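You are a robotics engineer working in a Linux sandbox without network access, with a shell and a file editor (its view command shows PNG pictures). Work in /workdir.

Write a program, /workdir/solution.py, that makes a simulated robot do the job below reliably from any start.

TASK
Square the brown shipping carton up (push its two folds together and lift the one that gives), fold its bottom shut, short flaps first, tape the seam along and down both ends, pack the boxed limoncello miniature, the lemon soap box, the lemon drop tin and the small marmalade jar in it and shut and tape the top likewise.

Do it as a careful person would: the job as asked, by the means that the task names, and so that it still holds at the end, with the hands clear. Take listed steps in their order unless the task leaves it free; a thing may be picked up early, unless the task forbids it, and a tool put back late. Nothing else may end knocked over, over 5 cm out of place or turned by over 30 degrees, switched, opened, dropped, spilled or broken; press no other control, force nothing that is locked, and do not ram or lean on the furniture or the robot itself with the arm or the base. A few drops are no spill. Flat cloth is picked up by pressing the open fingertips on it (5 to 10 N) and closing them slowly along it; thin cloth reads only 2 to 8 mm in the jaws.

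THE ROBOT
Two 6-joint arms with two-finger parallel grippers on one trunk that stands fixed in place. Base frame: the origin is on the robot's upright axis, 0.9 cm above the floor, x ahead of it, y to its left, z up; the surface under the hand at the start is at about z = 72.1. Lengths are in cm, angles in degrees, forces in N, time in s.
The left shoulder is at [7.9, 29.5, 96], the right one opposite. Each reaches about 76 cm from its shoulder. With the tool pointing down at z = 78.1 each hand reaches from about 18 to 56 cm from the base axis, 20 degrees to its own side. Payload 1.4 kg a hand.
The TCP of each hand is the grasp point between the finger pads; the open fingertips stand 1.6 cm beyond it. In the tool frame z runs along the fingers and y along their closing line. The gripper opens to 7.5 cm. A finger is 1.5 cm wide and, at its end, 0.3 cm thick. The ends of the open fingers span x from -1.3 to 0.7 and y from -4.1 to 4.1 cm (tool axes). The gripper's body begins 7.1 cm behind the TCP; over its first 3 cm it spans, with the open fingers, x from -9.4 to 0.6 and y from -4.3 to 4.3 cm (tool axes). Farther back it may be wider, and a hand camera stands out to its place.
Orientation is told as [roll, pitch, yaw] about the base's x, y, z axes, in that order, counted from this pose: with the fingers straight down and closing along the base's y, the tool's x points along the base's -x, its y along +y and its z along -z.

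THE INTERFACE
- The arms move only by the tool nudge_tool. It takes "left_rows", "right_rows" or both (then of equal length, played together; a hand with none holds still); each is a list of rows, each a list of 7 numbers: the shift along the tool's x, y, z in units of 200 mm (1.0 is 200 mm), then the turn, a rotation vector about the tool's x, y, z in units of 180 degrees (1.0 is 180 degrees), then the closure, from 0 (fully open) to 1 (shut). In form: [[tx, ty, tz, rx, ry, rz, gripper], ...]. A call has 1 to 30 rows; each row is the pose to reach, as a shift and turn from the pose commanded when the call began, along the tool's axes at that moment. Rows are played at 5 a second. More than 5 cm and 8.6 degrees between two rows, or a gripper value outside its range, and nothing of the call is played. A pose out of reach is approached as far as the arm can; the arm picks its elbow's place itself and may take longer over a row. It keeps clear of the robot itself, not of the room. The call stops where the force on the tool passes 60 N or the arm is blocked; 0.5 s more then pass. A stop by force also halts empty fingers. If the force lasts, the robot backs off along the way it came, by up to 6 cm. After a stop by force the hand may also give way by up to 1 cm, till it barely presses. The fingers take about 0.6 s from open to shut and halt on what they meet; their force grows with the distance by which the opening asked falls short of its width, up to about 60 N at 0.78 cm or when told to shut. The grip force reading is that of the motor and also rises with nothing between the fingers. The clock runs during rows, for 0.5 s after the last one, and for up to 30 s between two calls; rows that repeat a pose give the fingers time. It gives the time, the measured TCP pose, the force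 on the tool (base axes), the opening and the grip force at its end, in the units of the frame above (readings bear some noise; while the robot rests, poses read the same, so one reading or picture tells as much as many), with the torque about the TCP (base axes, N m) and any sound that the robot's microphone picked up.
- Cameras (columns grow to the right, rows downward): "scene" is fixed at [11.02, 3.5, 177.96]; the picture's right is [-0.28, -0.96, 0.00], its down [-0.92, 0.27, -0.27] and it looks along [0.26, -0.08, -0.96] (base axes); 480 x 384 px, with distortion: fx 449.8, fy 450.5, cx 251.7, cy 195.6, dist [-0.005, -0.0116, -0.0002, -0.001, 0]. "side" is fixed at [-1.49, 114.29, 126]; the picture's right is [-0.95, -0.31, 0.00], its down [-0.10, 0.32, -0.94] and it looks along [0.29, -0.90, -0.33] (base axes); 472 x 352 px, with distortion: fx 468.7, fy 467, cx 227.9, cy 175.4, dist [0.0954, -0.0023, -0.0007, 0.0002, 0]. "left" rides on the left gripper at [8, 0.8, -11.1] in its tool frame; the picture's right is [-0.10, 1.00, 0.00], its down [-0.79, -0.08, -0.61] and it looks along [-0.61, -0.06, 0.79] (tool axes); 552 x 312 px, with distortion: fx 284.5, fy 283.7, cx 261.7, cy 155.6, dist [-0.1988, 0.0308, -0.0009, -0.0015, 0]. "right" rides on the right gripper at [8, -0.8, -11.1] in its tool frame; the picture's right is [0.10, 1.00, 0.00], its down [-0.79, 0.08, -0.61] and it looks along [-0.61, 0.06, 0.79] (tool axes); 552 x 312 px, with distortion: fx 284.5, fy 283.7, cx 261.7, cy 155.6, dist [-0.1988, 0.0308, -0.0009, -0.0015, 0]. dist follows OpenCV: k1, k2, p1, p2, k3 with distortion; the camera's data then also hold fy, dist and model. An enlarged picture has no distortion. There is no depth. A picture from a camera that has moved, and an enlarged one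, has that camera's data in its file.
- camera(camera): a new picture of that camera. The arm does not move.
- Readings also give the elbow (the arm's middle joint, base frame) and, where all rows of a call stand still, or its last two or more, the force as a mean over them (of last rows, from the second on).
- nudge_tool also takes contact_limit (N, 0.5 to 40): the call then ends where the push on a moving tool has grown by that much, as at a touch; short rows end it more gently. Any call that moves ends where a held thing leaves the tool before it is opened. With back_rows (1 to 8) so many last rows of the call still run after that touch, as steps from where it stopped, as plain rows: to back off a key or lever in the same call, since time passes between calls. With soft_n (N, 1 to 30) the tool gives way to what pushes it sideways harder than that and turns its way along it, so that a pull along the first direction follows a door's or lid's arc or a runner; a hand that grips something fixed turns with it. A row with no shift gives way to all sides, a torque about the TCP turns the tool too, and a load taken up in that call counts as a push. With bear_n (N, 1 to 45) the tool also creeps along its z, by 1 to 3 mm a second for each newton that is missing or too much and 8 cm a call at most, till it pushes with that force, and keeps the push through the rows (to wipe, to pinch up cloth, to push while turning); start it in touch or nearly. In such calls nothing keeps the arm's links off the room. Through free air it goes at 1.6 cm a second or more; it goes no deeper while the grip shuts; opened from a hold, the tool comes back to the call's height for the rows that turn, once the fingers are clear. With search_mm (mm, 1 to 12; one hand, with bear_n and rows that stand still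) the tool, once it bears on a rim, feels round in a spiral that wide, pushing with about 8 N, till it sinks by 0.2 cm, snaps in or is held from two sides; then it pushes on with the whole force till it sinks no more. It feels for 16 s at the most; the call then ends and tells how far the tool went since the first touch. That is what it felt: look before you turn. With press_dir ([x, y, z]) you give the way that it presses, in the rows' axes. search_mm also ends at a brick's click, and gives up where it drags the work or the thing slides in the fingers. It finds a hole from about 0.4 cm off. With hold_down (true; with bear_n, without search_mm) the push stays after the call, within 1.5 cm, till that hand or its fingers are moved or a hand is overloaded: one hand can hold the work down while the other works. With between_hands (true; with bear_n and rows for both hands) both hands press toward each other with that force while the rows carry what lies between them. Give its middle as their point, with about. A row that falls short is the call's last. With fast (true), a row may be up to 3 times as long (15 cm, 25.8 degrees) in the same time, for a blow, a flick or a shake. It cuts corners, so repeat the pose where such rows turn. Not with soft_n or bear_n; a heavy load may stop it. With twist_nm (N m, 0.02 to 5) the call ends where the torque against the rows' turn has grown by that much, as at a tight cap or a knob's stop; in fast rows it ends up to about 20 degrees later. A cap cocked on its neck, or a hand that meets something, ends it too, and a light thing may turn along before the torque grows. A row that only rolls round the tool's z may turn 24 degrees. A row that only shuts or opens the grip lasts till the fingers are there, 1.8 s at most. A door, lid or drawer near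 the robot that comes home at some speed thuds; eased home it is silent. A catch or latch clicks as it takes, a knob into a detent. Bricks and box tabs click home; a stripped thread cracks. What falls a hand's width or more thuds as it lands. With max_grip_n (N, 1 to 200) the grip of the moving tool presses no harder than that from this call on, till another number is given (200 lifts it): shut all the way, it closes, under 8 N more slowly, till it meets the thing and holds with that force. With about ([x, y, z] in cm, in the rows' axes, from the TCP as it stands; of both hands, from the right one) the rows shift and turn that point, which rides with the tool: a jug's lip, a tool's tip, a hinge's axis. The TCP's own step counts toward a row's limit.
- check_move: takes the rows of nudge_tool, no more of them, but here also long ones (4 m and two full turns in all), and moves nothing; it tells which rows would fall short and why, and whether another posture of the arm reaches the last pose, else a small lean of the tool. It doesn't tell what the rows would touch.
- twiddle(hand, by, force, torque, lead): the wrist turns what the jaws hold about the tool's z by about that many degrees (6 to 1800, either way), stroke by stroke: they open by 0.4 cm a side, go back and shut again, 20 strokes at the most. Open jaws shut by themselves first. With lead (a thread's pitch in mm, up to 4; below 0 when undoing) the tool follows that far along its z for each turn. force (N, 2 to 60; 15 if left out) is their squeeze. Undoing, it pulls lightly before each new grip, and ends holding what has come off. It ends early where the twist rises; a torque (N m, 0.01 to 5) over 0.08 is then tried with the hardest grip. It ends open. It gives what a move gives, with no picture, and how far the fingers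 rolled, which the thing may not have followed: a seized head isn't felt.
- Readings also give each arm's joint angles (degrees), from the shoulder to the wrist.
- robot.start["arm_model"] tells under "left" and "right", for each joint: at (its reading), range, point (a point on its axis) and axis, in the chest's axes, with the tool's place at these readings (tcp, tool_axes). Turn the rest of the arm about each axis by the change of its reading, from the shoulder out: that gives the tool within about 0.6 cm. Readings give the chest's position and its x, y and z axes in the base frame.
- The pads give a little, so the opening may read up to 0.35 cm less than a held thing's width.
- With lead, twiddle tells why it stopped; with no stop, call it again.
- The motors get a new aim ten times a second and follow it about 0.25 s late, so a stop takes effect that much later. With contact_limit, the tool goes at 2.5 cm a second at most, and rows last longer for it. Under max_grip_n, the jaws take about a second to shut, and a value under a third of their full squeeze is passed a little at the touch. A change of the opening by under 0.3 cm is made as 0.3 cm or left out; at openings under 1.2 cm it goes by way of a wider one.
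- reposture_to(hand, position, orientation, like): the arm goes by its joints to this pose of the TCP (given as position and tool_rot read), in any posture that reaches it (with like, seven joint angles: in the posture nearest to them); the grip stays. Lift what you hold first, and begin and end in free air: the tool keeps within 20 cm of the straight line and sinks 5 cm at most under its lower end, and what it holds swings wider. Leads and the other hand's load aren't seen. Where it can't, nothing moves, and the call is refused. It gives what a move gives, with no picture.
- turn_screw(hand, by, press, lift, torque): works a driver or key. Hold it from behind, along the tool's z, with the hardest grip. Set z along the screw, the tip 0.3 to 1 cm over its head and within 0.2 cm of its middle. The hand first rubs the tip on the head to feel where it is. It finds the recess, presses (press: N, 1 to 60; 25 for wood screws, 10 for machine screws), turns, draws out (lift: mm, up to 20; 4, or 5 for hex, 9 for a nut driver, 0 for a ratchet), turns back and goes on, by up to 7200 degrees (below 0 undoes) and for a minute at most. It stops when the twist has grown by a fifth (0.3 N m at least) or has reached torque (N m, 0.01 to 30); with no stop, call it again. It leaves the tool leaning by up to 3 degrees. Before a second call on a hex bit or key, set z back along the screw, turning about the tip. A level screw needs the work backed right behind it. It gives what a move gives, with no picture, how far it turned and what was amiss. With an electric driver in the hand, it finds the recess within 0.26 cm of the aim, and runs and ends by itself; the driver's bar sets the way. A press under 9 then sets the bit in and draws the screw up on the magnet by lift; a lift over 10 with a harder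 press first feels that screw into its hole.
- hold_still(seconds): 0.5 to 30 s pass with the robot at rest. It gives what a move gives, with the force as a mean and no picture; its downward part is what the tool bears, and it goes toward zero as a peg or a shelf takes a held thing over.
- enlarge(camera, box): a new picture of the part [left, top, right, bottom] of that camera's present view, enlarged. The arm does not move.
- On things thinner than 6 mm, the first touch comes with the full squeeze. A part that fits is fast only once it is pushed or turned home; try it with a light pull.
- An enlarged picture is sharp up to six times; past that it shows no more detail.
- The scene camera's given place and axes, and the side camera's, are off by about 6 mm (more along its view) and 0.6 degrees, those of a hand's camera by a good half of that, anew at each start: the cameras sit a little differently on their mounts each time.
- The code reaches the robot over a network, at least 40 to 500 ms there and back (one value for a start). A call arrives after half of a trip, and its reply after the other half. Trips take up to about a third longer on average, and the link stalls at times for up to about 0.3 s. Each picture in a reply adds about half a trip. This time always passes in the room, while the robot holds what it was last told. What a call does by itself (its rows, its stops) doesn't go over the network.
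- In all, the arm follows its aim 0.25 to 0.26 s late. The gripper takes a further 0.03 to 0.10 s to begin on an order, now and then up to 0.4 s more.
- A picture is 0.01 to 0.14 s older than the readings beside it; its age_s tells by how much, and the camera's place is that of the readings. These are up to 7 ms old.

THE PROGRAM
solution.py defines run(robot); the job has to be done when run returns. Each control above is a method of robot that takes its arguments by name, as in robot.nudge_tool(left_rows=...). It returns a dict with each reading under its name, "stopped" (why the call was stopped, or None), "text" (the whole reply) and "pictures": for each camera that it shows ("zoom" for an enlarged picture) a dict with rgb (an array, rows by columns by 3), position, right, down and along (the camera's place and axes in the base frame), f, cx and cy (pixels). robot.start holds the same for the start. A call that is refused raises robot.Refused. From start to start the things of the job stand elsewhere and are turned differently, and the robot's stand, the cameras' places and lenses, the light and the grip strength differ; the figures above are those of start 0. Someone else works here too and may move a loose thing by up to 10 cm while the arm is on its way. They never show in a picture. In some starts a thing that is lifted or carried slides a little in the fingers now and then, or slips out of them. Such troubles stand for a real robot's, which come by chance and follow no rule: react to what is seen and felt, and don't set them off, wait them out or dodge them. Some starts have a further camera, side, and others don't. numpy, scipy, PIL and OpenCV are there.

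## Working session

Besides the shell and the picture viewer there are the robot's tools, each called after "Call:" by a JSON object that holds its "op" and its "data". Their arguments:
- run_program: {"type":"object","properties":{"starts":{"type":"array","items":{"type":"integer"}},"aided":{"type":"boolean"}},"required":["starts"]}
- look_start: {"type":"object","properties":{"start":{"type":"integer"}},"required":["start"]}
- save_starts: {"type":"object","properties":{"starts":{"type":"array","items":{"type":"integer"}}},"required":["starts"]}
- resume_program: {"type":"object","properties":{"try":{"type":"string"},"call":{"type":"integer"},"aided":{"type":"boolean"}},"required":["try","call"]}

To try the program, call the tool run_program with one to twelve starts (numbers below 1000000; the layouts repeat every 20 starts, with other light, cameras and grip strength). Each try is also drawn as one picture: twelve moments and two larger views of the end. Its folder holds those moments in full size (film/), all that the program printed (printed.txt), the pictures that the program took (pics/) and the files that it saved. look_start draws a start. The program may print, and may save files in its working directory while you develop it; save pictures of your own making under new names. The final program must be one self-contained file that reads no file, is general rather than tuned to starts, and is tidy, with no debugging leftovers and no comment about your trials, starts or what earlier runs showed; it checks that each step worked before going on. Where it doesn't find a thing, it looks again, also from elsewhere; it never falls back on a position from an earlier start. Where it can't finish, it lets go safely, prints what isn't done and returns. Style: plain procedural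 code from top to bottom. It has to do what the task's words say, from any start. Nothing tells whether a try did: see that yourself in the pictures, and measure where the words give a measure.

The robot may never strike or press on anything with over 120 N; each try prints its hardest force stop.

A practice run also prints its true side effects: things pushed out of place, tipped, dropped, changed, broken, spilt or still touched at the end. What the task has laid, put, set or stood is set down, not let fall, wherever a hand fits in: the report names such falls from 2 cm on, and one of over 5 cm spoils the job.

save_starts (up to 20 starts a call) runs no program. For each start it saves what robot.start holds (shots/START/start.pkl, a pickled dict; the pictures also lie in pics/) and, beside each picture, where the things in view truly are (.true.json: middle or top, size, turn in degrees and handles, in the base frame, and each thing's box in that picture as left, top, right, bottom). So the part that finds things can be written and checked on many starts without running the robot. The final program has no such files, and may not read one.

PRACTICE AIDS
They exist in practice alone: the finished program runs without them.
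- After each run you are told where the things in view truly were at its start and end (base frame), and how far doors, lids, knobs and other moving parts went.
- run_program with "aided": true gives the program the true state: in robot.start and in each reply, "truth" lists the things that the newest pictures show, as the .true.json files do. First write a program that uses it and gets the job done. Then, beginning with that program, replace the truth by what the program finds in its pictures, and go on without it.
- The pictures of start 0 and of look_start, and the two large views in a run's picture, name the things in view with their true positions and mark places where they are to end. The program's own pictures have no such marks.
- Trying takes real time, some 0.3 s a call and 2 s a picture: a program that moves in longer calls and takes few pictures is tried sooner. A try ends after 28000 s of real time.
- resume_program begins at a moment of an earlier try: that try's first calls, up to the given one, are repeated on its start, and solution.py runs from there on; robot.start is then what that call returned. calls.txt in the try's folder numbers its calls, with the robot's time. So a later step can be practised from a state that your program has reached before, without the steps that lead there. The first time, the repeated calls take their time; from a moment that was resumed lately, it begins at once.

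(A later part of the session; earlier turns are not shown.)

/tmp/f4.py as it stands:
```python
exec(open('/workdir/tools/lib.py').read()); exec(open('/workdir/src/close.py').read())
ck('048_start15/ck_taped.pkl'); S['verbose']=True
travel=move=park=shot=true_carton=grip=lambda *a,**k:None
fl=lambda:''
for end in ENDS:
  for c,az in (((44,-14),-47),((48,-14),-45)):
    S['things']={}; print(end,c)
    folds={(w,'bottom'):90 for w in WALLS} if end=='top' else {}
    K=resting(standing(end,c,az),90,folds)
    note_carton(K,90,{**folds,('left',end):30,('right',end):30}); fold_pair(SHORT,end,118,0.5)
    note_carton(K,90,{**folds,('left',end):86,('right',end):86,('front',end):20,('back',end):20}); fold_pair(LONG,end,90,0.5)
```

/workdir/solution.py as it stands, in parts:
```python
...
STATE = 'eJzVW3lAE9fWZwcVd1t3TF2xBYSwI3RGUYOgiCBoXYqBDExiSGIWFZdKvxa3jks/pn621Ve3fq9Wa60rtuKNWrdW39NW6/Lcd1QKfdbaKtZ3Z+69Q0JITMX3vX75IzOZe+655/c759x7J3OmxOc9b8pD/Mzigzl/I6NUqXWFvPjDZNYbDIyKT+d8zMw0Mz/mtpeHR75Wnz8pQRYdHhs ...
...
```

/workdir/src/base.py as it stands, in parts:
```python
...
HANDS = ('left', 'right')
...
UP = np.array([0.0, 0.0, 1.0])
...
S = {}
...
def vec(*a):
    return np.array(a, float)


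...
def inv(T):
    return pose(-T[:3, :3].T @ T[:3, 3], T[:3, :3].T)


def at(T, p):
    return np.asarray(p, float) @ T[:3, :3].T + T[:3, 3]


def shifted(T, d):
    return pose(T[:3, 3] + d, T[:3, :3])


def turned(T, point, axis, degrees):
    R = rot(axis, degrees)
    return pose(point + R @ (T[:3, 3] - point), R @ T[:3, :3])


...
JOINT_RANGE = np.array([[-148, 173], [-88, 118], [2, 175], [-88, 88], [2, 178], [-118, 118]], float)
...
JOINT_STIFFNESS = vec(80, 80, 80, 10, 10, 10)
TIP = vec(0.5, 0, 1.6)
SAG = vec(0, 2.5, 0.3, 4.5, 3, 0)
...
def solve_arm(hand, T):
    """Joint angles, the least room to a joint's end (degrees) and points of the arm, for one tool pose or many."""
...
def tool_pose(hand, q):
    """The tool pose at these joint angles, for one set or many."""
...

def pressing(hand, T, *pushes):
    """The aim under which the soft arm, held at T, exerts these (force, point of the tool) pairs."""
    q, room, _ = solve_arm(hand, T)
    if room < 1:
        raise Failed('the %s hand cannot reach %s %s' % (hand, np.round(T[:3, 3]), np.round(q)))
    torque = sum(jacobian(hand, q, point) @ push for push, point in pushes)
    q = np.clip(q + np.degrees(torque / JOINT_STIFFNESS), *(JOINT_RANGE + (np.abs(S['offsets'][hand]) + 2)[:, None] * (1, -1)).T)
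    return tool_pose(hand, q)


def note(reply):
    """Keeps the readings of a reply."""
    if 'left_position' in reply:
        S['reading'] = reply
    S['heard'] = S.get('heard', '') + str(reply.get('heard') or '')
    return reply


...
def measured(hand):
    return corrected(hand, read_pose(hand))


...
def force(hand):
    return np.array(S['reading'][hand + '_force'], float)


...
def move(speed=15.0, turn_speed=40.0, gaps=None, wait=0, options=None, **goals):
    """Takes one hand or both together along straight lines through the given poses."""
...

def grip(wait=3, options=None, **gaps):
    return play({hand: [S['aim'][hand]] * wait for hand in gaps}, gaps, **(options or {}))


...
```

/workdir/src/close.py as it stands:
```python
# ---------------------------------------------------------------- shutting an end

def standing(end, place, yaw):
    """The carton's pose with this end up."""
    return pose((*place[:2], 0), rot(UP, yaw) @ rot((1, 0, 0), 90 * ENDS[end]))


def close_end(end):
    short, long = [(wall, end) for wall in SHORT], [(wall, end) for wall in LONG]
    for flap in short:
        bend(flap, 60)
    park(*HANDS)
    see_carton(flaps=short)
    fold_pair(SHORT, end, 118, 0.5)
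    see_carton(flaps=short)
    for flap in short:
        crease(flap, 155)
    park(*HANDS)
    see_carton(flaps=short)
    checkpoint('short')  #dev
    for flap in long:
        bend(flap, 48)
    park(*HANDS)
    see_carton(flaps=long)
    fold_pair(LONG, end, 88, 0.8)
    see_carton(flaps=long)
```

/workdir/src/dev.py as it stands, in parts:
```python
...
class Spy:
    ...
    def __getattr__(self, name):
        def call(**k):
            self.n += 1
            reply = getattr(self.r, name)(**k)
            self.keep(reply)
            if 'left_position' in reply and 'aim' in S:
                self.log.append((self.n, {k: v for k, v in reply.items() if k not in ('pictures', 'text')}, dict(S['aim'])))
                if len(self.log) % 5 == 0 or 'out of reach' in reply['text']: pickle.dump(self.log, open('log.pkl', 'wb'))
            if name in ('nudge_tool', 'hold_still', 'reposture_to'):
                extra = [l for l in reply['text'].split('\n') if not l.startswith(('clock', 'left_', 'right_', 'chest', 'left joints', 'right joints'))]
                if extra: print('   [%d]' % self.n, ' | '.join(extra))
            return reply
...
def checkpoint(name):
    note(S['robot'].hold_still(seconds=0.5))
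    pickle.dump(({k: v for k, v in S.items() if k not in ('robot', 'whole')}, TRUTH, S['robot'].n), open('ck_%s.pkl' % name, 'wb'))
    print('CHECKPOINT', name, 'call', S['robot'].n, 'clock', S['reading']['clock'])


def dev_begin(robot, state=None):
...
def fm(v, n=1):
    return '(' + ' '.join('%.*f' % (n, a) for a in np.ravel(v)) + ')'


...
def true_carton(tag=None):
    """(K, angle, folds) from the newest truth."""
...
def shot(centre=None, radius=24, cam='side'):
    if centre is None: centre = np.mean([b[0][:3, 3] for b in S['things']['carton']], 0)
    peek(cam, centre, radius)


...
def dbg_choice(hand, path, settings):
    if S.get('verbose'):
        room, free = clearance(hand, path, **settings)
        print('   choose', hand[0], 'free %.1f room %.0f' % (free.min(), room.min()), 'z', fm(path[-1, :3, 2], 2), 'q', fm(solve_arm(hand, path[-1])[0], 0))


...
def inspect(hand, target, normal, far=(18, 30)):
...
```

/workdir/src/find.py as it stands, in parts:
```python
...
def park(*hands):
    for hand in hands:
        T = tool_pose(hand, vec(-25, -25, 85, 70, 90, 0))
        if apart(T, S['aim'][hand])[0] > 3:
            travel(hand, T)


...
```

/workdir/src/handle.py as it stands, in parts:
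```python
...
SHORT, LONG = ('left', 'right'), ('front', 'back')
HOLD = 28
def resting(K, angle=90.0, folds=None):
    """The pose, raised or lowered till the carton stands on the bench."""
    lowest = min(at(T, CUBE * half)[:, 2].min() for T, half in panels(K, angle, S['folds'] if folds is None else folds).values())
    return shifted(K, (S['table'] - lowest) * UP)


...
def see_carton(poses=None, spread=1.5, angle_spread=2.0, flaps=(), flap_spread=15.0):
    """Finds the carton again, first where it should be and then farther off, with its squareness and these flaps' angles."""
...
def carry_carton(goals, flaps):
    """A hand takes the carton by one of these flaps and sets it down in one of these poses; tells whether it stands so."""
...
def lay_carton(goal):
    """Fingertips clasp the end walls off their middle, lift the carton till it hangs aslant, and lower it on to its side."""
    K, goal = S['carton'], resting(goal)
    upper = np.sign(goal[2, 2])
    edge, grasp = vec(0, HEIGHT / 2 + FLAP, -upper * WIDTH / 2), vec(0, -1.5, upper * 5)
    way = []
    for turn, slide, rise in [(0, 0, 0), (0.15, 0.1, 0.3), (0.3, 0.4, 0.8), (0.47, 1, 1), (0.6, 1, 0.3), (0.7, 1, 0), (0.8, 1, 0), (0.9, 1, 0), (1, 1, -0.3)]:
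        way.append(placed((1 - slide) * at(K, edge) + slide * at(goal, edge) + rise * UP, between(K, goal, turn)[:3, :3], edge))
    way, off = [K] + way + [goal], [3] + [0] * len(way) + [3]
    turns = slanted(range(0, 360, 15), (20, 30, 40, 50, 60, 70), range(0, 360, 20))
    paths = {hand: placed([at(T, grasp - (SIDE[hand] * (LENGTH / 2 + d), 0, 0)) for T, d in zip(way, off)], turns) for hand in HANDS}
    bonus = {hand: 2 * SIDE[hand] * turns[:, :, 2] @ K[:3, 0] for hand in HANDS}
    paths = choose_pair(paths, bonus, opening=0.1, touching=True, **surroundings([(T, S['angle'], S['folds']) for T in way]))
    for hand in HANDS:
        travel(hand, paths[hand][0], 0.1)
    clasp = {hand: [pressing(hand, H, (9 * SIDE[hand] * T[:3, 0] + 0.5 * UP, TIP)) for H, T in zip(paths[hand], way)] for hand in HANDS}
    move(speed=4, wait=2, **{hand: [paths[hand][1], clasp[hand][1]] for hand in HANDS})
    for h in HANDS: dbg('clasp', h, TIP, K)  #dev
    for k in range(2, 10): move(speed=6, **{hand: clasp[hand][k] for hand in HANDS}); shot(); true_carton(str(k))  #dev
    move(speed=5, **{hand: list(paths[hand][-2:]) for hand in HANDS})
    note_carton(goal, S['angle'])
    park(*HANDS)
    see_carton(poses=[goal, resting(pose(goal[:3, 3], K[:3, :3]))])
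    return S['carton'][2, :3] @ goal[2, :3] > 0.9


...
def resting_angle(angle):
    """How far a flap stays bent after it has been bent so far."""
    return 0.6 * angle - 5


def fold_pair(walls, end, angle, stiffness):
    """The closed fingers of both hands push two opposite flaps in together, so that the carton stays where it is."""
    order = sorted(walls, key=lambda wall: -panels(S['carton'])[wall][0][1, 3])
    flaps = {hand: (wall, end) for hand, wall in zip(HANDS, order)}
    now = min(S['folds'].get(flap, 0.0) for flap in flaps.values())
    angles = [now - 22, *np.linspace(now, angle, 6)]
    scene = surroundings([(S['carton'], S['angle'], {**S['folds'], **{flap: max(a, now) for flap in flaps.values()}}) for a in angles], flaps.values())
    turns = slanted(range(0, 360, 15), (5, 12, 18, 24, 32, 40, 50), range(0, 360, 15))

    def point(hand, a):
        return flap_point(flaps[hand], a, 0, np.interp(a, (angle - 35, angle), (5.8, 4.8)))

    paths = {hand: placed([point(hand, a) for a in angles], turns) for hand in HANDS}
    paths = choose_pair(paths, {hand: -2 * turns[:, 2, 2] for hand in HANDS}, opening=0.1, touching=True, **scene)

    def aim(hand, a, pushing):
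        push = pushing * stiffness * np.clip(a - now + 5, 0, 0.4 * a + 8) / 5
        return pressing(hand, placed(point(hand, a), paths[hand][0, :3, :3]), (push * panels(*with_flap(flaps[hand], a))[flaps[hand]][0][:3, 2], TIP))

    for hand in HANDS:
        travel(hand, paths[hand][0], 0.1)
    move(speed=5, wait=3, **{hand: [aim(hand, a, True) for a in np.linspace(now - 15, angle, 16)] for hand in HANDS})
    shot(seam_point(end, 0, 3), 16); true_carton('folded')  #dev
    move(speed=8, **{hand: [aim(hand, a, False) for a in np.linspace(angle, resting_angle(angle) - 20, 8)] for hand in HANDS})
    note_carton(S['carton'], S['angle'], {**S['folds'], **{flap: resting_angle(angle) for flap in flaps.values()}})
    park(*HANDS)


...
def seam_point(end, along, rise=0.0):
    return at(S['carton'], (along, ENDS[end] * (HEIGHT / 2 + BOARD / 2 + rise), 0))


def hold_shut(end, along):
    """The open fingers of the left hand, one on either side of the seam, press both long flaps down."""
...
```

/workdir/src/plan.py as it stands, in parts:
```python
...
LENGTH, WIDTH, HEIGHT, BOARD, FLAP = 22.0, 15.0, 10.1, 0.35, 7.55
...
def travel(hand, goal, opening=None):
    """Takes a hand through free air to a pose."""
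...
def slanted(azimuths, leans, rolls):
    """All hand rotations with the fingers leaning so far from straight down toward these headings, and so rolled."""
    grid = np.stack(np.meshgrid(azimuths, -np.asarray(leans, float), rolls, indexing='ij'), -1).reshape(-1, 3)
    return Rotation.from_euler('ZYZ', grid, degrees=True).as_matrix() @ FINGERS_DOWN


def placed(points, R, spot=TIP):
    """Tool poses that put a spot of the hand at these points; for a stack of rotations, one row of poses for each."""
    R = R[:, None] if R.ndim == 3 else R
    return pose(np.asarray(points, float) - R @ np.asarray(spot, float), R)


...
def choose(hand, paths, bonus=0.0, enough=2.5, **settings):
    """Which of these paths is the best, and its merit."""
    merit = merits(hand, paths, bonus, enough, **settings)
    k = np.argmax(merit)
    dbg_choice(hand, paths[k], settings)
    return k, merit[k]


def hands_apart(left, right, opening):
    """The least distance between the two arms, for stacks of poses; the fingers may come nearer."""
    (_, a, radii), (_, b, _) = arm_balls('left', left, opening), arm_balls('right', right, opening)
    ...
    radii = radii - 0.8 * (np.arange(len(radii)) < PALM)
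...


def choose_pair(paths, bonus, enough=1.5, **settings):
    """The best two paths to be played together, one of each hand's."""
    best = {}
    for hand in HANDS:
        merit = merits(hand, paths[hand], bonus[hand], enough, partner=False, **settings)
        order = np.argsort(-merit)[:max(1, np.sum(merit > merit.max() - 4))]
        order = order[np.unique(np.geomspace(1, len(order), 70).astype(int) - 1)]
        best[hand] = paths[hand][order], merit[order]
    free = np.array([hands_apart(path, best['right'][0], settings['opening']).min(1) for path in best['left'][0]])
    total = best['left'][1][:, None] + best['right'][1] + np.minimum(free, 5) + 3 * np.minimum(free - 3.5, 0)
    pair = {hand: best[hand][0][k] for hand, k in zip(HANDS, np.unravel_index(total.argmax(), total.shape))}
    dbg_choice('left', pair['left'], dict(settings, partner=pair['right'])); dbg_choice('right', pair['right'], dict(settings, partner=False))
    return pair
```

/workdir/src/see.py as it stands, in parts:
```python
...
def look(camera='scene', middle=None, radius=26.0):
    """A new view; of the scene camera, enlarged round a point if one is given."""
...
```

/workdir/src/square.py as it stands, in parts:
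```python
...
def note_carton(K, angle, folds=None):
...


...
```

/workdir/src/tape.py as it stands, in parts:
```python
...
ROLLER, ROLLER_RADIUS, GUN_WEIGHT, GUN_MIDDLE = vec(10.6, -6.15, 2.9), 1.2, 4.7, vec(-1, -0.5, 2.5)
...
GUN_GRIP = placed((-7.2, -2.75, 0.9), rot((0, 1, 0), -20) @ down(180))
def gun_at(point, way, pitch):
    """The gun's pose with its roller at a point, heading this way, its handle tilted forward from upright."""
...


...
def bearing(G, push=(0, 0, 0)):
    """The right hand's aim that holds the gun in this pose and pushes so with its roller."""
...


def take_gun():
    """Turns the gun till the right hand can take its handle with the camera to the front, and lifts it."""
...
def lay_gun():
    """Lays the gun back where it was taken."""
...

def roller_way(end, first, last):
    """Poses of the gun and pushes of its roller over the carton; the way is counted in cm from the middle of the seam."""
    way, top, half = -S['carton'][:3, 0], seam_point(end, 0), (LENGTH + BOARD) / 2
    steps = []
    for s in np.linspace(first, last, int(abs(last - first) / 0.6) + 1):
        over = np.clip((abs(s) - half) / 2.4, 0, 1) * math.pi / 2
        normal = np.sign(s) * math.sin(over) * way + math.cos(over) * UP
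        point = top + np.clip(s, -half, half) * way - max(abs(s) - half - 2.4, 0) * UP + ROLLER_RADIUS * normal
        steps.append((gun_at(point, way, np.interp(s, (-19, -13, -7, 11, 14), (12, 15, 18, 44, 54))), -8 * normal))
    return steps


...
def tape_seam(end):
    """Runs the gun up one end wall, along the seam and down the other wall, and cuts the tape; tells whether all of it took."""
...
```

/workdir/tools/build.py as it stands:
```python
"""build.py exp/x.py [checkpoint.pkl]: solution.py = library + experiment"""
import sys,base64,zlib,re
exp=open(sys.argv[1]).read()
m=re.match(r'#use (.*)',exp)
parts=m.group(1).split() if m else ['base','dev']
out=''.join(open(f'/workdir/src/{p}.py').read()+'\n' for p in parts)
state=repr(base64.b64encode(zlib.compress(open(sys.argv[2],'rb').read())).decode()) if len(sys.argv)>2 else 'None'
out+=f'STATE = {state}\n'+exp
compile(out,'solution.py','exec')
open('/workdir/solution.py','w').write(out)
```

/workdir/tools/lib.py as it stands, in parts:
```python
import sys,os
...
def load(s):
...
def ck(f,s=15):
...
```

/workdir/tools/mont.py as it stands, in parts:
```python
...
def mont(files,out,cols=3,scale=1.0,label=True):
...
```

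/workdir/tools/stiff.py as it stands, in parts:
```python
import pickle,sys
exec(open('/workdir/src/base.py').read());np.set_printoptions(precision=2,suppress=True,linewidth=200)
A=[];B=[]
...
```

```bash
cd /workdir && sed -i 's/(5, 12, 18, 24, 32, 40, 50), range(0, 360, 15))/(8, 16, 24, 32, 40, 48, 56, 64), range(0, 360, 20))/' src/handle.py && python - <<'E'
p='/workdir/src/dev.py'; s=open(p).read()
s=s.replace("'free %.1f room %.0f' % (free.min(), room.min())","'free %.1f@%d room %.0f' % (free.min(), free.argmin(), room.min())")
open(p,'w').write(s)
p='/workdir/src/plan.py'; s=open(p).read()
s=s.replace("""    dbg_choice('left', pair['left'], dict(settings, partner=pair['right'])); dbg_choice('right', pair['right'], dict(settings, partner=False))""","""    for h in HANDS: dbg_choice(h, pair[h], dict(settings, partner=False))  #dev
    if S.get('verbose'): print('   apart %.1f' % hands_apart(pair['left'], pair['right'], settings['opening']).min())  #dev""").replace("    dbg_choice(hand, paths[k], settings)\n","    dbg_choice(hand, paths[k], settings)  #dev\n")
open(p,'w').write(s)
E
python /tmp/f4.py
```

```text
bottom (44, -14)
   choose l free 1.7@6 room 68 z (0.64 -0.37 -0.67) q (52 26 106 2 106 35)
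   choose r free 1.2@6 room 32 z (0.35 0.20 -0.91) q (16 26 96 35 84 -33)
   apart 4.9
   choose l free 4.2@6 room 32 z (0.37 -0.64 -0.67) q (40 40 80 15 75 26)
   choose r free 5.7@6 room 32 z (0.24 0.14 -0.96) q (12 13 109 43 85 82)
   apart 5.5
bottom (48, -14)
   choose l free 1.4@6 room 9 z (0.62 -0.17 -0.77) q (49 31 100 15 111 107)
   choose r free 1.4@6 room 28 z (0.35 0.20 -0.91) q (16 32 86 38 84 -53)
   apart 4.9
   choose l free 3.7@6 room 32 z (0.53 -0.53 -0.67) q (38 42 79 12 85 56)
   choose r free 5.1@6 room 29 z (0.19 0.19 -0.96) q (9 23 97 48 81 85)
   apart 5.0
top (44, -14)
   choose l free 2.8@6 room 54 z (0.37 -0.37 -0.85) q (50 42 89 16 93 4)
   choose r free 1.3@5 room 31 z (0.20 0.35 -0.91) q (6 42 89 35 71 8)
   apart 5.6
   choose l free 4.6@6 room 44 z (0.45 -0.45 -0.77) q (42 46 84 10 88 57)
   choose r free 4.4@6 room 27 z (-0.07 0.27 -0.96) q (8 37 93 52 74 62)
   apart 5.2
top (48, -14)
   choose l free 2.9@5 room 38 z (0.37 -0.37 -0.85) q (47 48 79 21 91 1)
   choose r free 1.1@5 room 12 z (0.20 0.35 -0.91) q (6 51 73 42 71 8)
   apart 5.6
   choose l free 2.9@6 room 18 z (0.19 -0.72 -0.67) q (31 60 67 14 59 67)
   choose r free 6.9@6 room 31 z (0.13 0.04 -0.99) q (15 39 84 49 90 40)
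   apart 5.0
```

```bash
cd /workdir && cat > exp/h3.py <<'E'
#use base plan see find square handle tape close dev
def run(robot):
    robot=dev_begin(robot,STATE); S['whole']=look(); end='bottom'; long=[(wall, end) for wall in LONG]
    fold_pair(LONG, end, 92, 0.8); see_carton(flaps=long); true_carton('closed')
    if min(S['folds'][f] for f in long)<38: return
    take_gun(); checkpoint('closed')
    print(tape_seam('bottom'),S['heard']); park('left'); lay_gun(); park('right'); see_carton(); shot(radius=16); true_carton('taped'); checkpoint('taped')
E
python tools/build.py exp/h3.py runs/052_start15/ck_bent.pkl && python tools/dry.py 15
```

```text
dry ok
```

Call:
{"op": "resume_program", "data": {"try": "052_start15", "call": 219, "aided": true}}

```text
start 15: the program ran to its end; ended at 591 s after 10 calls; force stops 0; side effects: none; picture: runs/053_start15/film.png
truly, at the start (base frame, cm): brown shipping carton middle [49.6, -11.7, 72.2], turned -96.0 degrees; boxed limoncello miniature middle [62.2, 21.3, 74.7], turned 172.0 degrees; brown shipping carton inside top [45.1, -11.2, 79.9], turned -96.0 degrees; lemon soap box middle [63.9, 29.9, 74.3], turned 172.0 degrees; lemon drop tin middle [64.5, 9.8, 74.2], turned 169.0 degrees; small marmalade jar middle [55.7, 11.5, 74.8], turned 169.0 degrees; brown shipping carton front bottom flap middle [40.7, -10.8, 72.2], turned to 0.0 degrees (shut 90.0, open 0.0); brown shipping carton back bottom flap middle [39.2, -25.7, 73.1], turned to 0.0 degrees (shut 90.0, open 0.0); brown shipping carton left bottom flap middle [41.5, -7.3, 72.8], turned to 0.0 degrees (shut 90.0, open 0.0); brown shipping carton back wall middle [48.0, -26.6, 73.1], turned to 178.0 degrees (shut 90.0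, open 0.0); brown shipping carton left wall middle [49.9, -8.2, 72.8], turned to 2.0 degrees (shut 90.0, open 0.0); terracotta tile middle [45.8, 64.3, 72.5], turned -88.0 degrees; brown shipping carton front top flap middle [58.4, -12.6, 72.2], turned to 0.0 degrees (shut 90.0, open 0.0); brown shipping carton left top flap middle [58.4, -9.1, 72.8], turned to 0.0 degrees (shut 90.0, open 0.0); brown shipping carton back top flap middle [56.9, -27.5, 73.1], turned to 0.0 degrees (shut 90.0, open 0.0); folded blue t-shirt middle [65.2, 64.1, 77.2], turned -87.0 degrees
truly, at the end (base frame, cm): brown shipping carton middle [37.3, -23.2, 84.7], turned -47.0 degrees; boxed limoncello miniature middle [62.2, 21.3, 74.7], turned 172.0 degrees; brown shipping carton inside top [42.9, -17.9, 89.1], turned -47.0 degrees; lemon soap box middle [63.9, 29.9, 74.3], turned 172.0 degrees; lemon drop tin middle [64.5, 9.8, 74.2], turned 169.0 degrees; small marmalade jar middle [55.7, 11.5, 74.8], turned 169.0 degrees; brown shipping carton front bottom flap middle [39.5, -21.1, 92.1], turned to 50.7 degrees (shut 90.0, open 0.0); brown shipping carton right bottom flap middle [48.3, -23.5, 89.5], turned to 88.1 degrees (shut 90.0, open 0.0); brown shipping carton left bottom flap middle [38.0, -12.9, 89.4], turned to 88.7 degrees (shut 90.0, open 0.0); brown shipping carton back bottom flap middle [47.8, -14.3, 93.2], turned to 25.0 degrees (shut 90.0, open 0.0); brown shipping carton right wall middle [50.7, -26.4, 84.7], turned to 87.5 degrees (shut 90.0, open 0.0)
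truly, parts that move: brown shipping carton front bottom flap turns from 90 (shut) to 0 (open) degrees: 0 at the start, -1.4 to 90.3 on the way, 50.7 at the end; brown shipping carton back bottom flap turns from 90 (shut) to 0 (open) degrees: 0 at the start, -1.4 to 46.9 on the way, 25 at the end; brown shipping carton left bottom flap turns from 90 (shut) to 0 (open) degrees: 0 at the start, 0 to 90 on the way, 88.7 at the end; brown shipping carton back wall turns from 90 (shut) to 0 (open) degrees: 178 at the start, 89.7 to 178 on the way, 92.5 at the end; brown shipping carton left wall turns from 90 (shut) to 0 (open) degrees: 2 at the start, 2 to 90.3 on the way, 87.5 at the end; brown shipping carton front top flap turns from 90 (shut) to 0 (open) degrees: 0 at the start, -0.3 to 2.9 on the way, 1.3 at the end; brown shipping carton left top flap turns from 90 (shut) to 0 (open) degrees: 0 at the start, 0 to 0 on the way, 0 at the end; brown shipping carton back top flap turns from 90 (shut) to 0 (open) degrees: 0 at the start, -0.9 to 0.8 on the way, -0 at the end
   choose l free 2.0@6 room 31 z (0.37 -0.64 -0.67) q (38 41 86 7 74 85)
   choose r free 5.4@6 room 26 z (0.19 0.19 -0.96) q (10 22 95 50 81 26)
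   apart 5.8
[225] folded carton (43.2 -18.1 84.7) e az -47 z 0.00 fz -1.00 nz 0.00 ang 89.0  fb=90 rb=90 lb=90 bb=26 ft=3
   seen (43.2 -17.9 83.9) az -47 (88.0 50.1 26.1) share 0.62 wide 0.0
[229] closed carton (43.1 -18.2 84.7) e az -47 z 0.00 fz -1.00 nz -0.00 ang 87.5  fb=51 rb=88 lb=89 bb=25
```

```bash
cd /workdir && python - <<'E'
import sys,glob
sys.path.insert(0,'tools'); from mont import mont
d='runs/053_start15'
mont([f for f in sorted(glob.glob(d+'/pics/*.png')) if '/000_' not in f][-2:]+sorted(glob.glob(d+'/film/*'))[5:9],'view/a.png',3,1)
E
cat > /tmp/l.py <<'E'
exec(open('/workdir/tools/lib.py').read())
ck('052_start15/ck_bent.pkl'); K=S['carton']
for n,r,a in pickle.load(open('/workdir/runs/053_start15/log.pkl','rb')):
    note(r); print(n,[ (fm(at(inv(K)@measured(h),TIP)),fm(at(inv(K)@a[h],TIP)),fm(force(h)@K[:3,:3],0)) for h in HANDS])
E
python /tmp/l.py
```

```text
221 [('(0.0 -10.7 8.9)', '(0.2 -10.8 8.5)', '(-2 0 -1)'), ('(6.0 -33.3 -28.3)', '(5.6 -33.2 -28.3)', '(-0 -0 0)')]
222 [('(0.0 -10.7 8.9)', '(0.2 -10.8 8.5)', '(-2 1 0)'), ('(-0.1 -11.1 -8.8)', '(-0.2 -10.8 -8.5)', '(1 -1 2)')]
223 [('(-2.3 -0.1 5.7)', '(-3.4 1.1 3.5)', '(0 -2 3)'), ('(-0.2 -5.2 -3.9)', '(-0.4 -3.4 -4.4)', '(2 -10 0)')]
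224 [('(-2.3 -0.1 5.7)', '(-3.4 1.1 3.5)', '(-1 -2 3)'), ('(-0.2 -5.2 -3.9)', '(-0.4 -3.4 -4.4)', '(1 -10 -1)')]
226 [('(0.0 -9.5 4.9)', '(0.2 -10.3 5.2)', '(-2 -1 -1)'), ('(-0.1 -10.3 -5.0)', '(-0.2 -10.3 -5.2)', '(0 -0 2)')]
```

View /workdir/view/a.png

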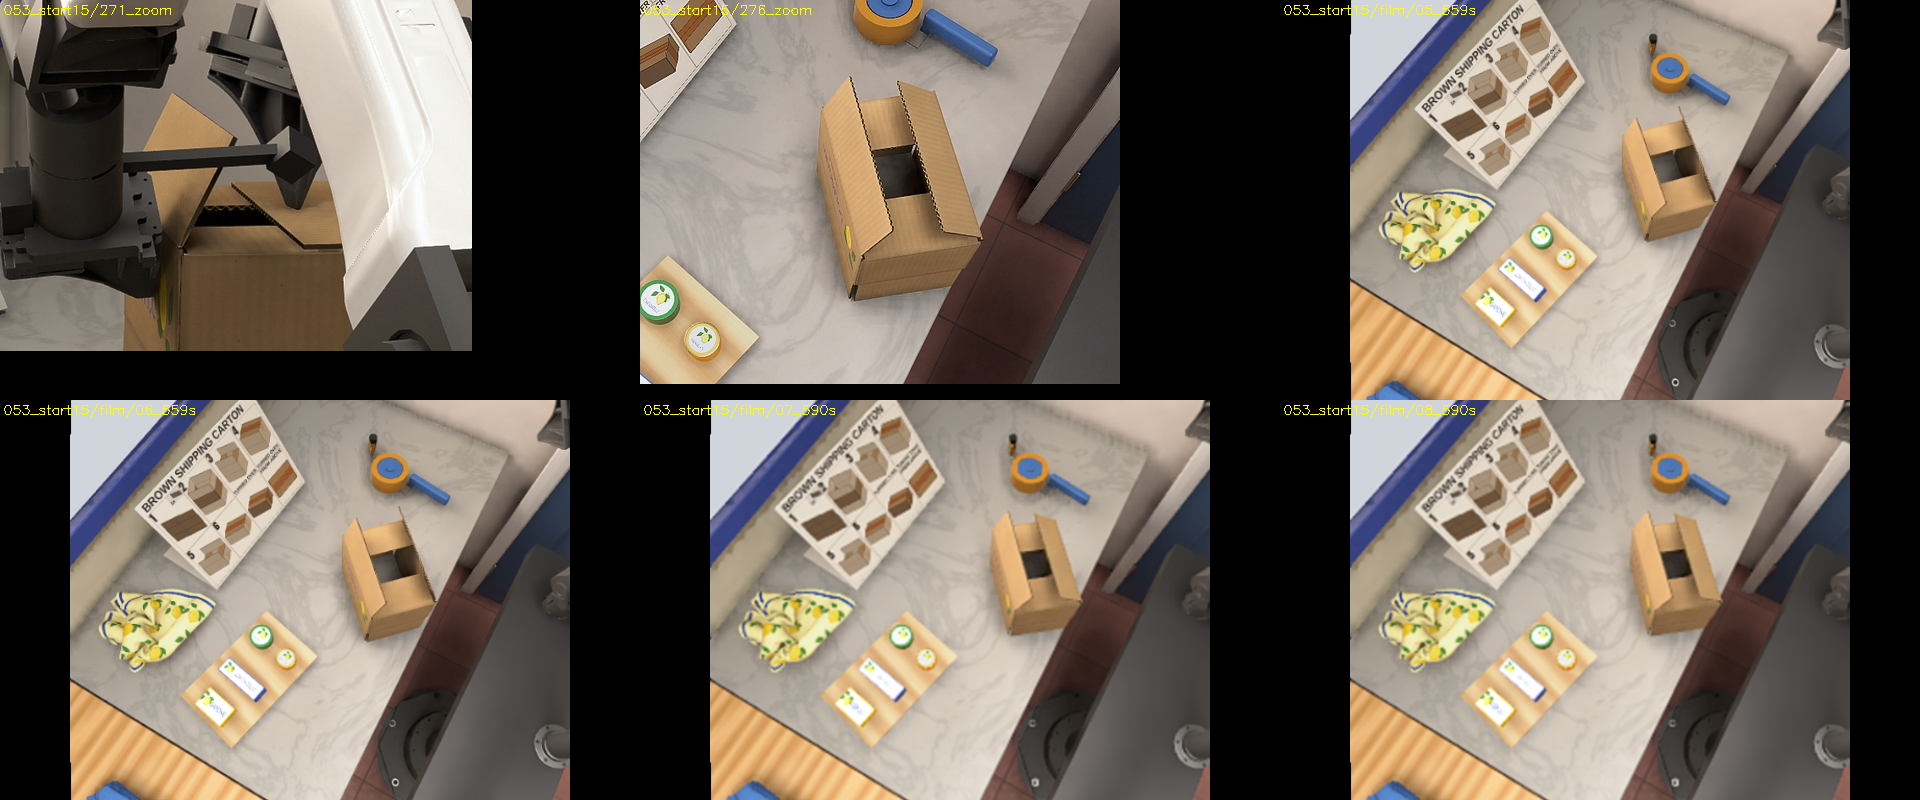

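```bash
cd /workdir && python - <<'E'
p='src/base.py'; s=open(p).read()
s=s.replace('''def grip(wait=3''','''def follow(speed=6.0, **paths):
    """Goes through the poses one by one, each time aiming ahead by as much as the soft joints last fell short."""
    lag = {hand: np.zeros(6) for hand in paths}
    for step in zip(*paths.values()):
        move(speed, **{hand: within_range(hand, solve_arm(hand, T)[0] + lag[hand]) for hand, T in zip(paths, step)})
        for hand in paths:
            lag[hand] = np.clip(solve_arm(hand, S['aim'][hand])[0] - solve_arm(hand, measured(hand))[0], -MOST_LAG, MOST_LAG)


def grip(wait=3''')
s=s.replace("""    q = np.clip(q + np.degrees(torque / JOINT_STIFFNESS), *(JOINT_RANGE + (np.abs(S['offsets'][hand]) + 2)[:, None] * (1, -1)).T)
    return tool_pose(hand, q)
""","""    return within_range(hand, q + np.degrees(torque / JOINT_STIFFNESS))
""").replace('''def pressing(hand''','''def within_range(hand, q):
    return tool_pose(hand, np.clip(q, *(JOINT_RANGE + (np.abs(S['offsets'][hand]) + 2)[:, None] * (1, -1)).T))


def pressing(hand''').replace("TIP = vec(0.5","MOST_LAG = vec(4, 4, 4, 12, 12, 8)\nTIP = vec(0.5")
open(p,'w').write(s)
p='src/handle.py'; s=open(p).read()
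a=s.index("    def aim(hand, a, pushing):"); b=s.index("    note_carton(S['carton'], S['angle'], {**S['folds'], **{flap: resting")
s=s[:a].rstrip('\n')+'''
    for hand in HANDS:
        travel(hand, paths[hand][0], 0.1)
    follow(**{hand: placed([point(hand, a) for a in np.linspace(now - 10, angle, 12)], paths[hand][0, :3, :3]) for hand in HANDS})
    shot(seam_point(end, 0, 3), 16); true_carton('folded')  #dev
    back = np.linspace(angle, resting_angle(angle) - 20, 8)
    move(speed=8, **{hand: list(placed([point(hand, a) for a in back], paths[hand][0, :3, :3])) for hand in HANDS})
'''+s[b:]
open(p,'w').write(s)
E
sed -i 's/end, 92, 0.8/end, 88, 0.8/' exp/h3.py; python tools/build.py exp/h3.py runs/052_start15/ck_bent.pkl && python tools/dry.py 15
```

```text
dry ok
```

Call:
{"op": "resume_program", "data": {"try": "052_start15", "call": 219, "aided": true}}

```text
start 15: the program ran to its end; ended at 751 s after 62 calls; force stops 0; side effects: none; picture: runs/054_start15/film.png
truly, at the start (base frame, cm): brown shipping carton middle [49.6, -11.7, 72.2], turned -96.0 degrees; boxed limoncello miniature middle [62.2, 21.3, 74.7], turned 172.0 degrees; brown shipping carton inside top [45.1, -11.2, 79.9], turned -96.0 degrees; lemon soap box middle [63.9, 29.9, 74.3], turned 172.0 degrees; lemon drop tin middle [64.5, 9.8, 74.2], turned 169.0 degrees; small marmalade jar middle [55.7, 11.5, 74.8], turned 169.0 degrees; brown shipping carton front bottom flap middle [40.7, -10.8, 72.2], turned to 0.0 degrees (shut 90.0, open 0.0); brown shipping carton back bottom flap middle [39.2, -25.7, 73.1], turned to 0.0 degrees (shut 90.0, open 0.0); brown shipping carton left bottom flap middle [41.5, -7.3, 72.8], turned to 0.0 degrees (shut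 90.0, open 0.0); brown shipping carton back wall middle [48.0, -26.6, 73.1], turned to 178.0 degrees (shut 90.0, open 0.0); brown shipping carton left wall middle [49.9, -8.2, 72.8], turned to 2.0 degrees (shut 90.0, open 0.0); terracotta tile middle [45.8, 64.3, 72.5], turned -88.0 degrees; brown shipping carton front top flap middle [58.4, -12.6, 72.2], turned to 0.0 degrees (shut 90.0, open 0.0); brown shipping carton left top flap middle [58.4, -9.1, 72.8], turned to 0.0 degrees (shut 90.0, open 0.0); brown shipping carton back top flap middle [56.9, -27.5, 73.1], turned to 0.0 degrees (shut 90.0, open 0.0); folded blue t-shirt middle [65.2, 64.1, 77.2], turned -87.0 degrees
truly, at the end (base frame, cm): brown shipping carton middle [38.8, -21.1, 84.7], turned -43.0 degrees; boxed limoncello miniature middle [62.2, 21.3, 74.7], turned 172.0 degrees; brown shipping carton inside top [44.0, -15.5, 89.1], turned -43.0 degrees; lemon soap box middle [63.9, 29.9, 74.3], turned 172.0 degrees; lemon drop tin middle [64.5, 9.8, 74.2], turned 169.0 degrees; small marmalade jar middle [55.7, 11.5, 74.8], turned 169.0 degrees; brown shipping carton front bottom flap middle [41.4, -18.3, 89.7], turned to 90.3 degrees (shut 90.0, open 0.0); brown shipping carton right bottom flap middle [49.6, -20.6, 89.3], turned to 90.0 degrees (shut 90.0, open 0.0); brown shipping carton left bottom flap middle [38.7, -10.7, 89.3], turned to 90.1 degrees (shut 90.0, open 0.0); brown shipping carton back bottom flap middle [46.9, -12.9, 89.7], turned to 90.3 degrees (shut 90.0, open 0.0)
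truly, parts that move: brown shipping carton front bottom flap turns from 90 (shut) to 0 (open) degrees: 0 at the start, 0 to 90.3 on the way, 90.3 at the end; brown shipping carton back bottom flap turns from 90 (shut) to 0 (open) degrees: 0 at the start, 0 to 90.3 on the way, 90.3 at the end; brown shipping carton left bottom flap turns from 90 (shut) to 0 (open) degrees: 0 at the start, 0 to 90.4 on the way, 90.1 at the end; brown shipping carton back wall turns from 90 (shut) to 0 (open) degrees: 178 at the start, 89.5 to 178 on the way, 91.4 at the end; brown shipping carton left wall turns from 90 (shut) to 0 (open) degrees: 2 at the start, 2 to 90.5 on the way, 88.6 at the end; brown shipping carton front top flap turns from 90 (shut) to 0 (open) degrees: 0 at the start, -0.9 to 0 on the way, -0.4 at the end; brown shipping carton left top flap turns from 90 (shut) to 0 (open) degrees: 0 at the start, 0 to 0 on the way, 0 at the end; brown shipping carton back top flap turns from 90 (shut) to 0 (open) degrees: 0 at the start, 0 to 2.8 on the way, 1 at the end
   choose l free 3.9@6 room 30 z (0.45 -0.45 -0.77) q (43 42 75 23 88 78)
   choose r free 5.3@6 room 43 z (0.37 0.37 -0.85) q (6 12 113 30 70 25)
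   apart 5.7
[235] folded carton (44.6 -16.1 84.7) e az -43 z 0.00 fz -1.00 nz -0.00 ang 90.5  fb=78 rb=89 lb=89 bb=84 bt=3
   seen (44.7 -16.0 83.9) az -43 (88.6 40.5 46.5) share 0.75 wide 0.0
[239] closed carton (44.7 -16.2 84.7) e az -43 z 0.00 fz -1.00 nz -0.00 ang 88.7  fb=41 rb=88 lb=88 bb=45
gun move 4 2 50
   choose r free 4.5@1 room 14 z (0.47 0.44 -0.77) q (-39 64 48 61 51 -79)
gun err (-0.5 -1.6 0.7) -1.0
CHECKPOINT closed call 251 clock 632.0
   choose l free 2.2@1 room 14 z (0.47 -0.44 -0.77) q (51 42 70 28 95 6)
   [257] heard: rip
   roll -18.8 (11.6 -0.3 0.2) (5 3 -1) bb=90 fb=90 lb=90 rb=90
   [259] heard: rip, rip
   roll -13.6 (10.9 -5.5 0.5) (6 3 -1) bb=90 fb=90 lb=90 rb=90
   [260] heard: rip, rip
   roll -7 (7.7 -6.0 -0.4) (1 -3 1) bb=90 fb=90 lb=90 rb=90
[260]  carton (44.6 -16.1 84.7) e az -43 z -0.00 fz -1.00 nz 0.00 ang 88.6  fb=90 rb=90 lb=90 bb=90 bt=1
CHECKPOINT top call 261 clock 669.8
   choose l free 2.1@0 room 21 z (-0.00 -0.87 -0.50) q (31 56 57 26 42 0)
   [265] heard: rip, rip, rip, rip, rip
   [266] heard: rip, rip, rip, rip, rip
   roll 11 (-10.1 -6.3 -0.9) (2 -2 -0) bb=90 fb=90 lb=90 rb=90
   [268] heard: snap
   roll 18.8 (-5.0 -6.3 -5.0) (-1 -4 1) bb=90 fb=90 lb=90 rb=90
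   [269] heard: rip
   [270] heard: snap
True riprip, riprip, riprip, rip, rip, rip, riprip, rip, rip, rip, ripsnapripsnap
   seen (44.2 -15.4 83.9) az -43 (88.5) share 0.60 wide 1.0
[280] taped carton (44.1 -15.6 84.6) e az -43 z -0.00 fz -1.00 nz -0.00 ang 88.7  fb=90 rb=90 lb=90 bb=90
CHECKPOINT taped call 281 clock 750.7
```

```bash
cd /workdir && python - <<'E'
import sys,glob
sys.path.insert(0,'tools'); from mont import mont
d='runs/054_start15'
mont([f for f in sorted(glob.glob(d+'/pics/*.png')) if '/000_' not in f][-2:]+sorted(glob.glob(d+'/film/*'))[6:10],'view/a.png',3,0.9)
E
cat > /tmp/l.py <<'E'
exec(open('/workdir/tools/lib.py').read())
ck('054_start15/ck_top.pkl'); K=S['carton']
for n,r,a in pickle.load(open('/workdir/runs/054_start15/log.pkl','rb')):
  if 263<n<272:
    note(r); h='right'; sp=at(inv(GUN_GRIP),ROLLER); print(n,r['clock'],fm(at(inv(K)@measured(h),sp)),fm(at(inv(K)@a[h],sp)),fm(force(h)@K[:3,:3],0),fm(solve_arm(h,a[h])[0],0),fm(r['right_joint angles'],0),fm(force('left')@K[:3,:3],0), fm(at(inv(K)@measured('left'),TIP)))
E
python /tmp/l.py
```

```text
264 684.7 (7.6 -6.0 -0.4) (5.3 -3.7 -2.1) (2 -2 1) (6 -6 114 11 58 -31) (5 -7 0 111 9 58 -33) (-2 -24 -0) (-0.6 -3.4 5.6)
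265 691.7 (-1.2 -6.1 -0.6) (-3.3 -3.1 -2.7) (-0 -4 1) (34 -22 131 5 87 -31) (33 -23 0 129 3 88 -34) (-1 -24 -1) (-0.6 -3.4 5.6)
266 698.6 (-9.9 -6.2 -0.8) (-11.8 -4.2 -1.0) (2 -1 -1) (69 -19 136 -6 123 -32) (68 -20 0 135 -6 125 -37) (-1 -26 -1) (-0.6 -3.4 5.7)
267 700.2 (-10.1 -6.3 -0.9) (-12.1 -4.2 -0.9) (2 -2 -0) (70 -18 136 -7 124 -32) (69 -19 0 134 -6 126 -37) (-1 -26 -1) (-0.6 -3.4 5.7)
268 704.6 (-5.0 -6.3 -5.0) (-5.7 -4.5 -4.8) (-1 -4 1) (77 -2 146 -35 147 -53) (77 -3 0 145 -33 148 -58) (-1 -26 -0) (-0.6 -3.4 5.7)
269 708.1 (-5.2 -6.2 0.9) (-6.8 -4.5 0.7) (-0 -1 -1) (56 -22 141 -16 116 -31) (55 -23 0 140 -16 117 -36) (-2 -25 -1) (-0.6 -3.4 5.7)
270 711.1 (-16.2 -0.8 0.5) (-16.3 -3.4 2.9) (-0 4 -0) (66 -20 139 -16 119 -22) (66 -20 0 139 -11 118 -22) (-1 -25 -1) (-0.6 -3.4 5.7)
271 715.5 (-16.2 -0.7 0.5) (-16.3 -3.4 2.9) (0 5 -0) (66 -20 139 -16 119 -22) (66 -20 0 139 -11 118 -22) (3 -1 2) (0.1 -10.3 6.1)
```

View /workdir/view/a.png

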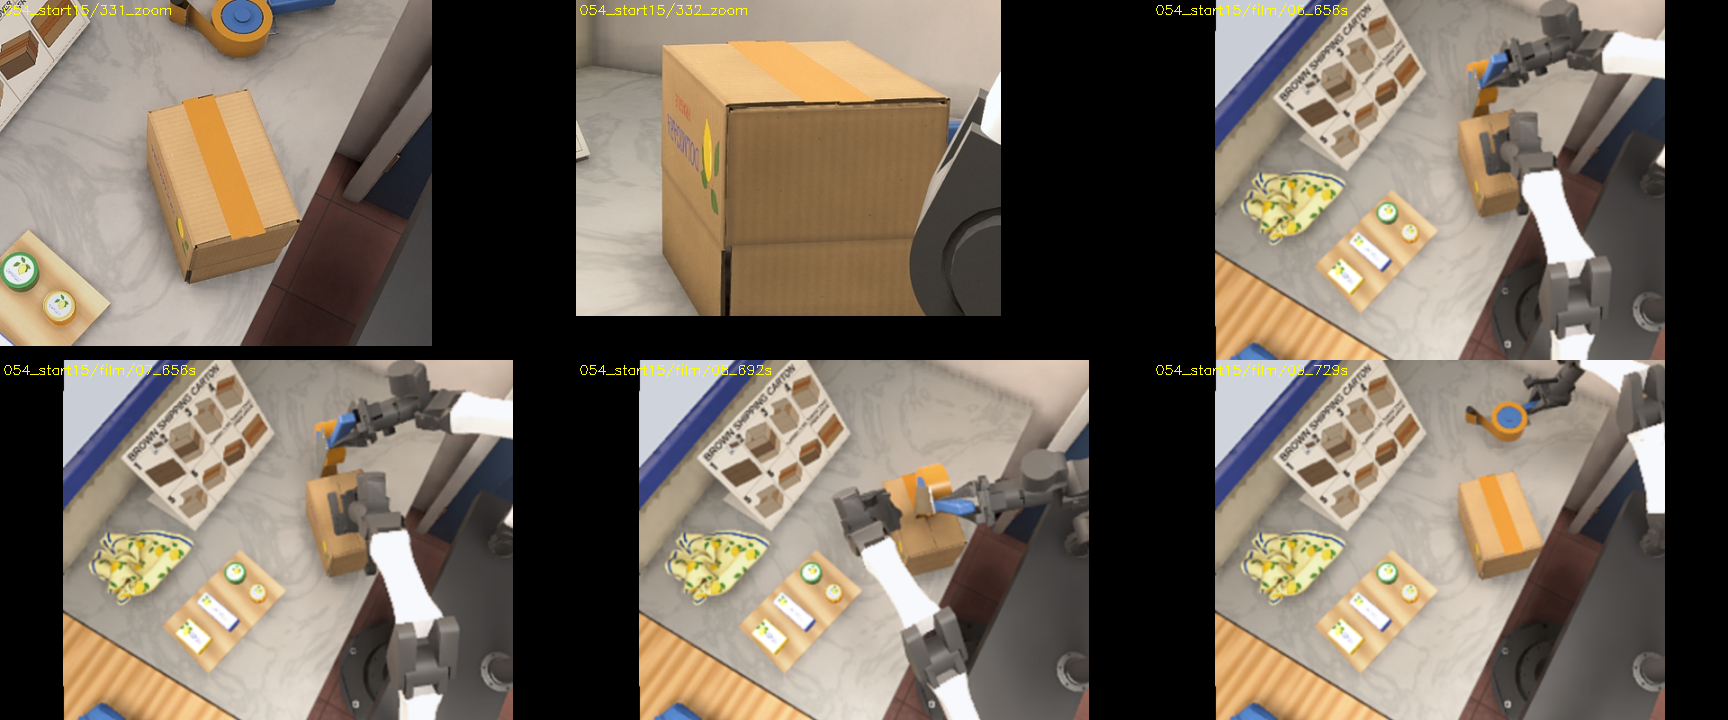

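```bash
cd /workdir && python - <<'E'
p='src/tape.py'; s=open(p).read()
a=s.index('def roller_way')
s=s[:a]+'''def gun_over(end, ahead, rise):
    """The gun's pose with its roller so far along the seam from the middle, and so far above it."""
    return gun_at(seam_point(end, -ahead, rise), -S['carton'][:3, 0], np.interp(ahead, (-12, -7, 10.5, 12), (13, 18, 44, 54)))


def roll(end, first, last, normal):
    """Presses the roller on a face of the carton and rolls it from one place to another; gives how often the tape was heard."""
    S['heard'], miss = '', np.zeros(3)
    move(right=bearing(gun_over(end, *first)), speed=4)
    for place in np.linspace(first, last, 2 + int(math.dist(first, last) / 1.6)):
        G = gun_over(end, *place)
        move(right=bearing(shifted(G, miss), -8 * normal), speed=4, wait=1)
        short = at(G, ROLLER) - at(measured('right') @ inv(GUN_GRIP), ROLLER)
        miss = np.clip(miss + 0.6 * (short - normal * (short @ normal)), -2.5, 2.5)
        print(fm(at(inv(S['carton']) @ measured('right') @ inv(GUN_GRIP), ROLLER)) + '*' * str(S['reading'].get('heard')).count('rip'), end='')  #dev
    move(right=bearing(shifted(G, 0.3 * normal)), speed=6)
    print(S['heard'].count('rip'))  #dev
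    return S['heard'].count('rip')


def hold_aside(end):
    """The closed fingers of the left hand press the carton down beside the way of the gun."""
    mates = np.array([gun_over(end, *place) @ GUN_GRIP for place in ((-7, 1.2), (-3, 1.2), (2, 1.2), (7, 1.2), (12, 1.2), (12.5, -5))])
    turns = slanted(range(0, 360, 15), (20, 30, 40, 50, 60), range(0, 360, 20))
    paths = np.concatenate([placed([seam_point(end, along) + 6 * np.cross(UP, S['carton'][:3, 0])] * len(mates), turns) for along in (-3, 0, 3)])
    T = paths[choose('left', paths, bonus=-2 * paths[:, 0, 2, 2], opening=0.1, touching=True, partner=mates)[0]][0]
    travel('left', shifted(T, 3 * UP), 0.1)
    move(left=[T] + [pressing('left', T, (-push * UP, TIP)) for push in (8, HOLD)], speed=5, wait=2)
    return T


def tape_seam(end):
    """Runs the gun up one end wall, along the seam and down the other wall, and cuts the tape; tells whether all of it took."""
    hold = hold_shut(end, -3)
    way, wall, top = -S['carton'][:3, 0], (LENGTH + BOARD) / 2 + ROLLER_RADIUS, ROLLER_RADIUS
    travel('right', bearing(gun_over(end, -wall - 3, -4)))
    rips = [roll(end, (-wall, -5.8), (-wall, -0.8), -way)]
    move(right=[bearing(gun_over(end, *place)) for place in ((-wall, top), (1 - wall, top + 0.5))], speed=4)
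    rips.append(roll(end, (-10.4, top), (-7, top), UP))
    move(left=[hold, shifted(hold, 4 * way + 6 * UP)], speed=8)
    hold = hold_aside(end)
    rips[-1] += roll(end, (-7, top), (10.4, top), UP)
    move(right=[bearing(gun_over(end, *place)) for place in ((wall, top), (wall + 0.7, 0), (wall + 0.7, -1.2))], speed=4)
    rips.append(roll(end, (wall, -1.2), (wall, -5.8), way))
    G = gun_over(end, wall, -5.8)
    cut = turned(G, at(G, ROLLER), np.cross(way, UP), 26)
    move(right=[bearing(T, -4 * way) for T in (G, cut)], speed=4, turn_speed=15, wait=2)
    move(right=[bearing(cut), bearing(shifted(cut, 4 * way))], speed=4)
    move(left=[hold, shifted(hold, 5 * UP)], speed=8)
    print('   tape', rips, S['heard'])  #dev
    return min(rips) >= 2 and 'snap' in S['heard']
'''
open(p,'w').write(s)
p='src/dev.py'; s=open(p).read()
s=s.replace("'left joints', 'right joints'))]","'left joints', 'right joints', 'heard: rip'))]")
open(p,'w').write(s)
E
cat > exp/h4.py <<'E'
#use base plan see find square handle tape close dev
def run(robot):
    robot=dev_begin(robot,STATE); S['whole']=look(); end='bottom'
    print(tape_seam('bottom')); park('left'); lay_gun(); park('right'); K=see_carton(); shot(radius=16); true_carton('taped')
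    top=seam_point('bottom',0); e=K[:3,0]; inspect('right',top+11*e-3*UP,e); park('right'); checkpoint('taped')
    L=resting(turned(K,K[:3,3],K[:3,0],-90)); L=shifted(L,-3*L[:3,1])
    ok=lay_carton(L); true_carton('laid'); checkpoint('laid')
    if ok:
        print(carry_carton([standing('top',(46,-14),-46)],[('back' if L[2,2]>0 else 'front','top')])); true_carton('flipped'); shot(); checkpoint('flipped')
E
python tools/build.py exp/h4.py runs/054_start15/ck_closed.pkl && python tools/dry.py 15
```

```text
dry ok
```

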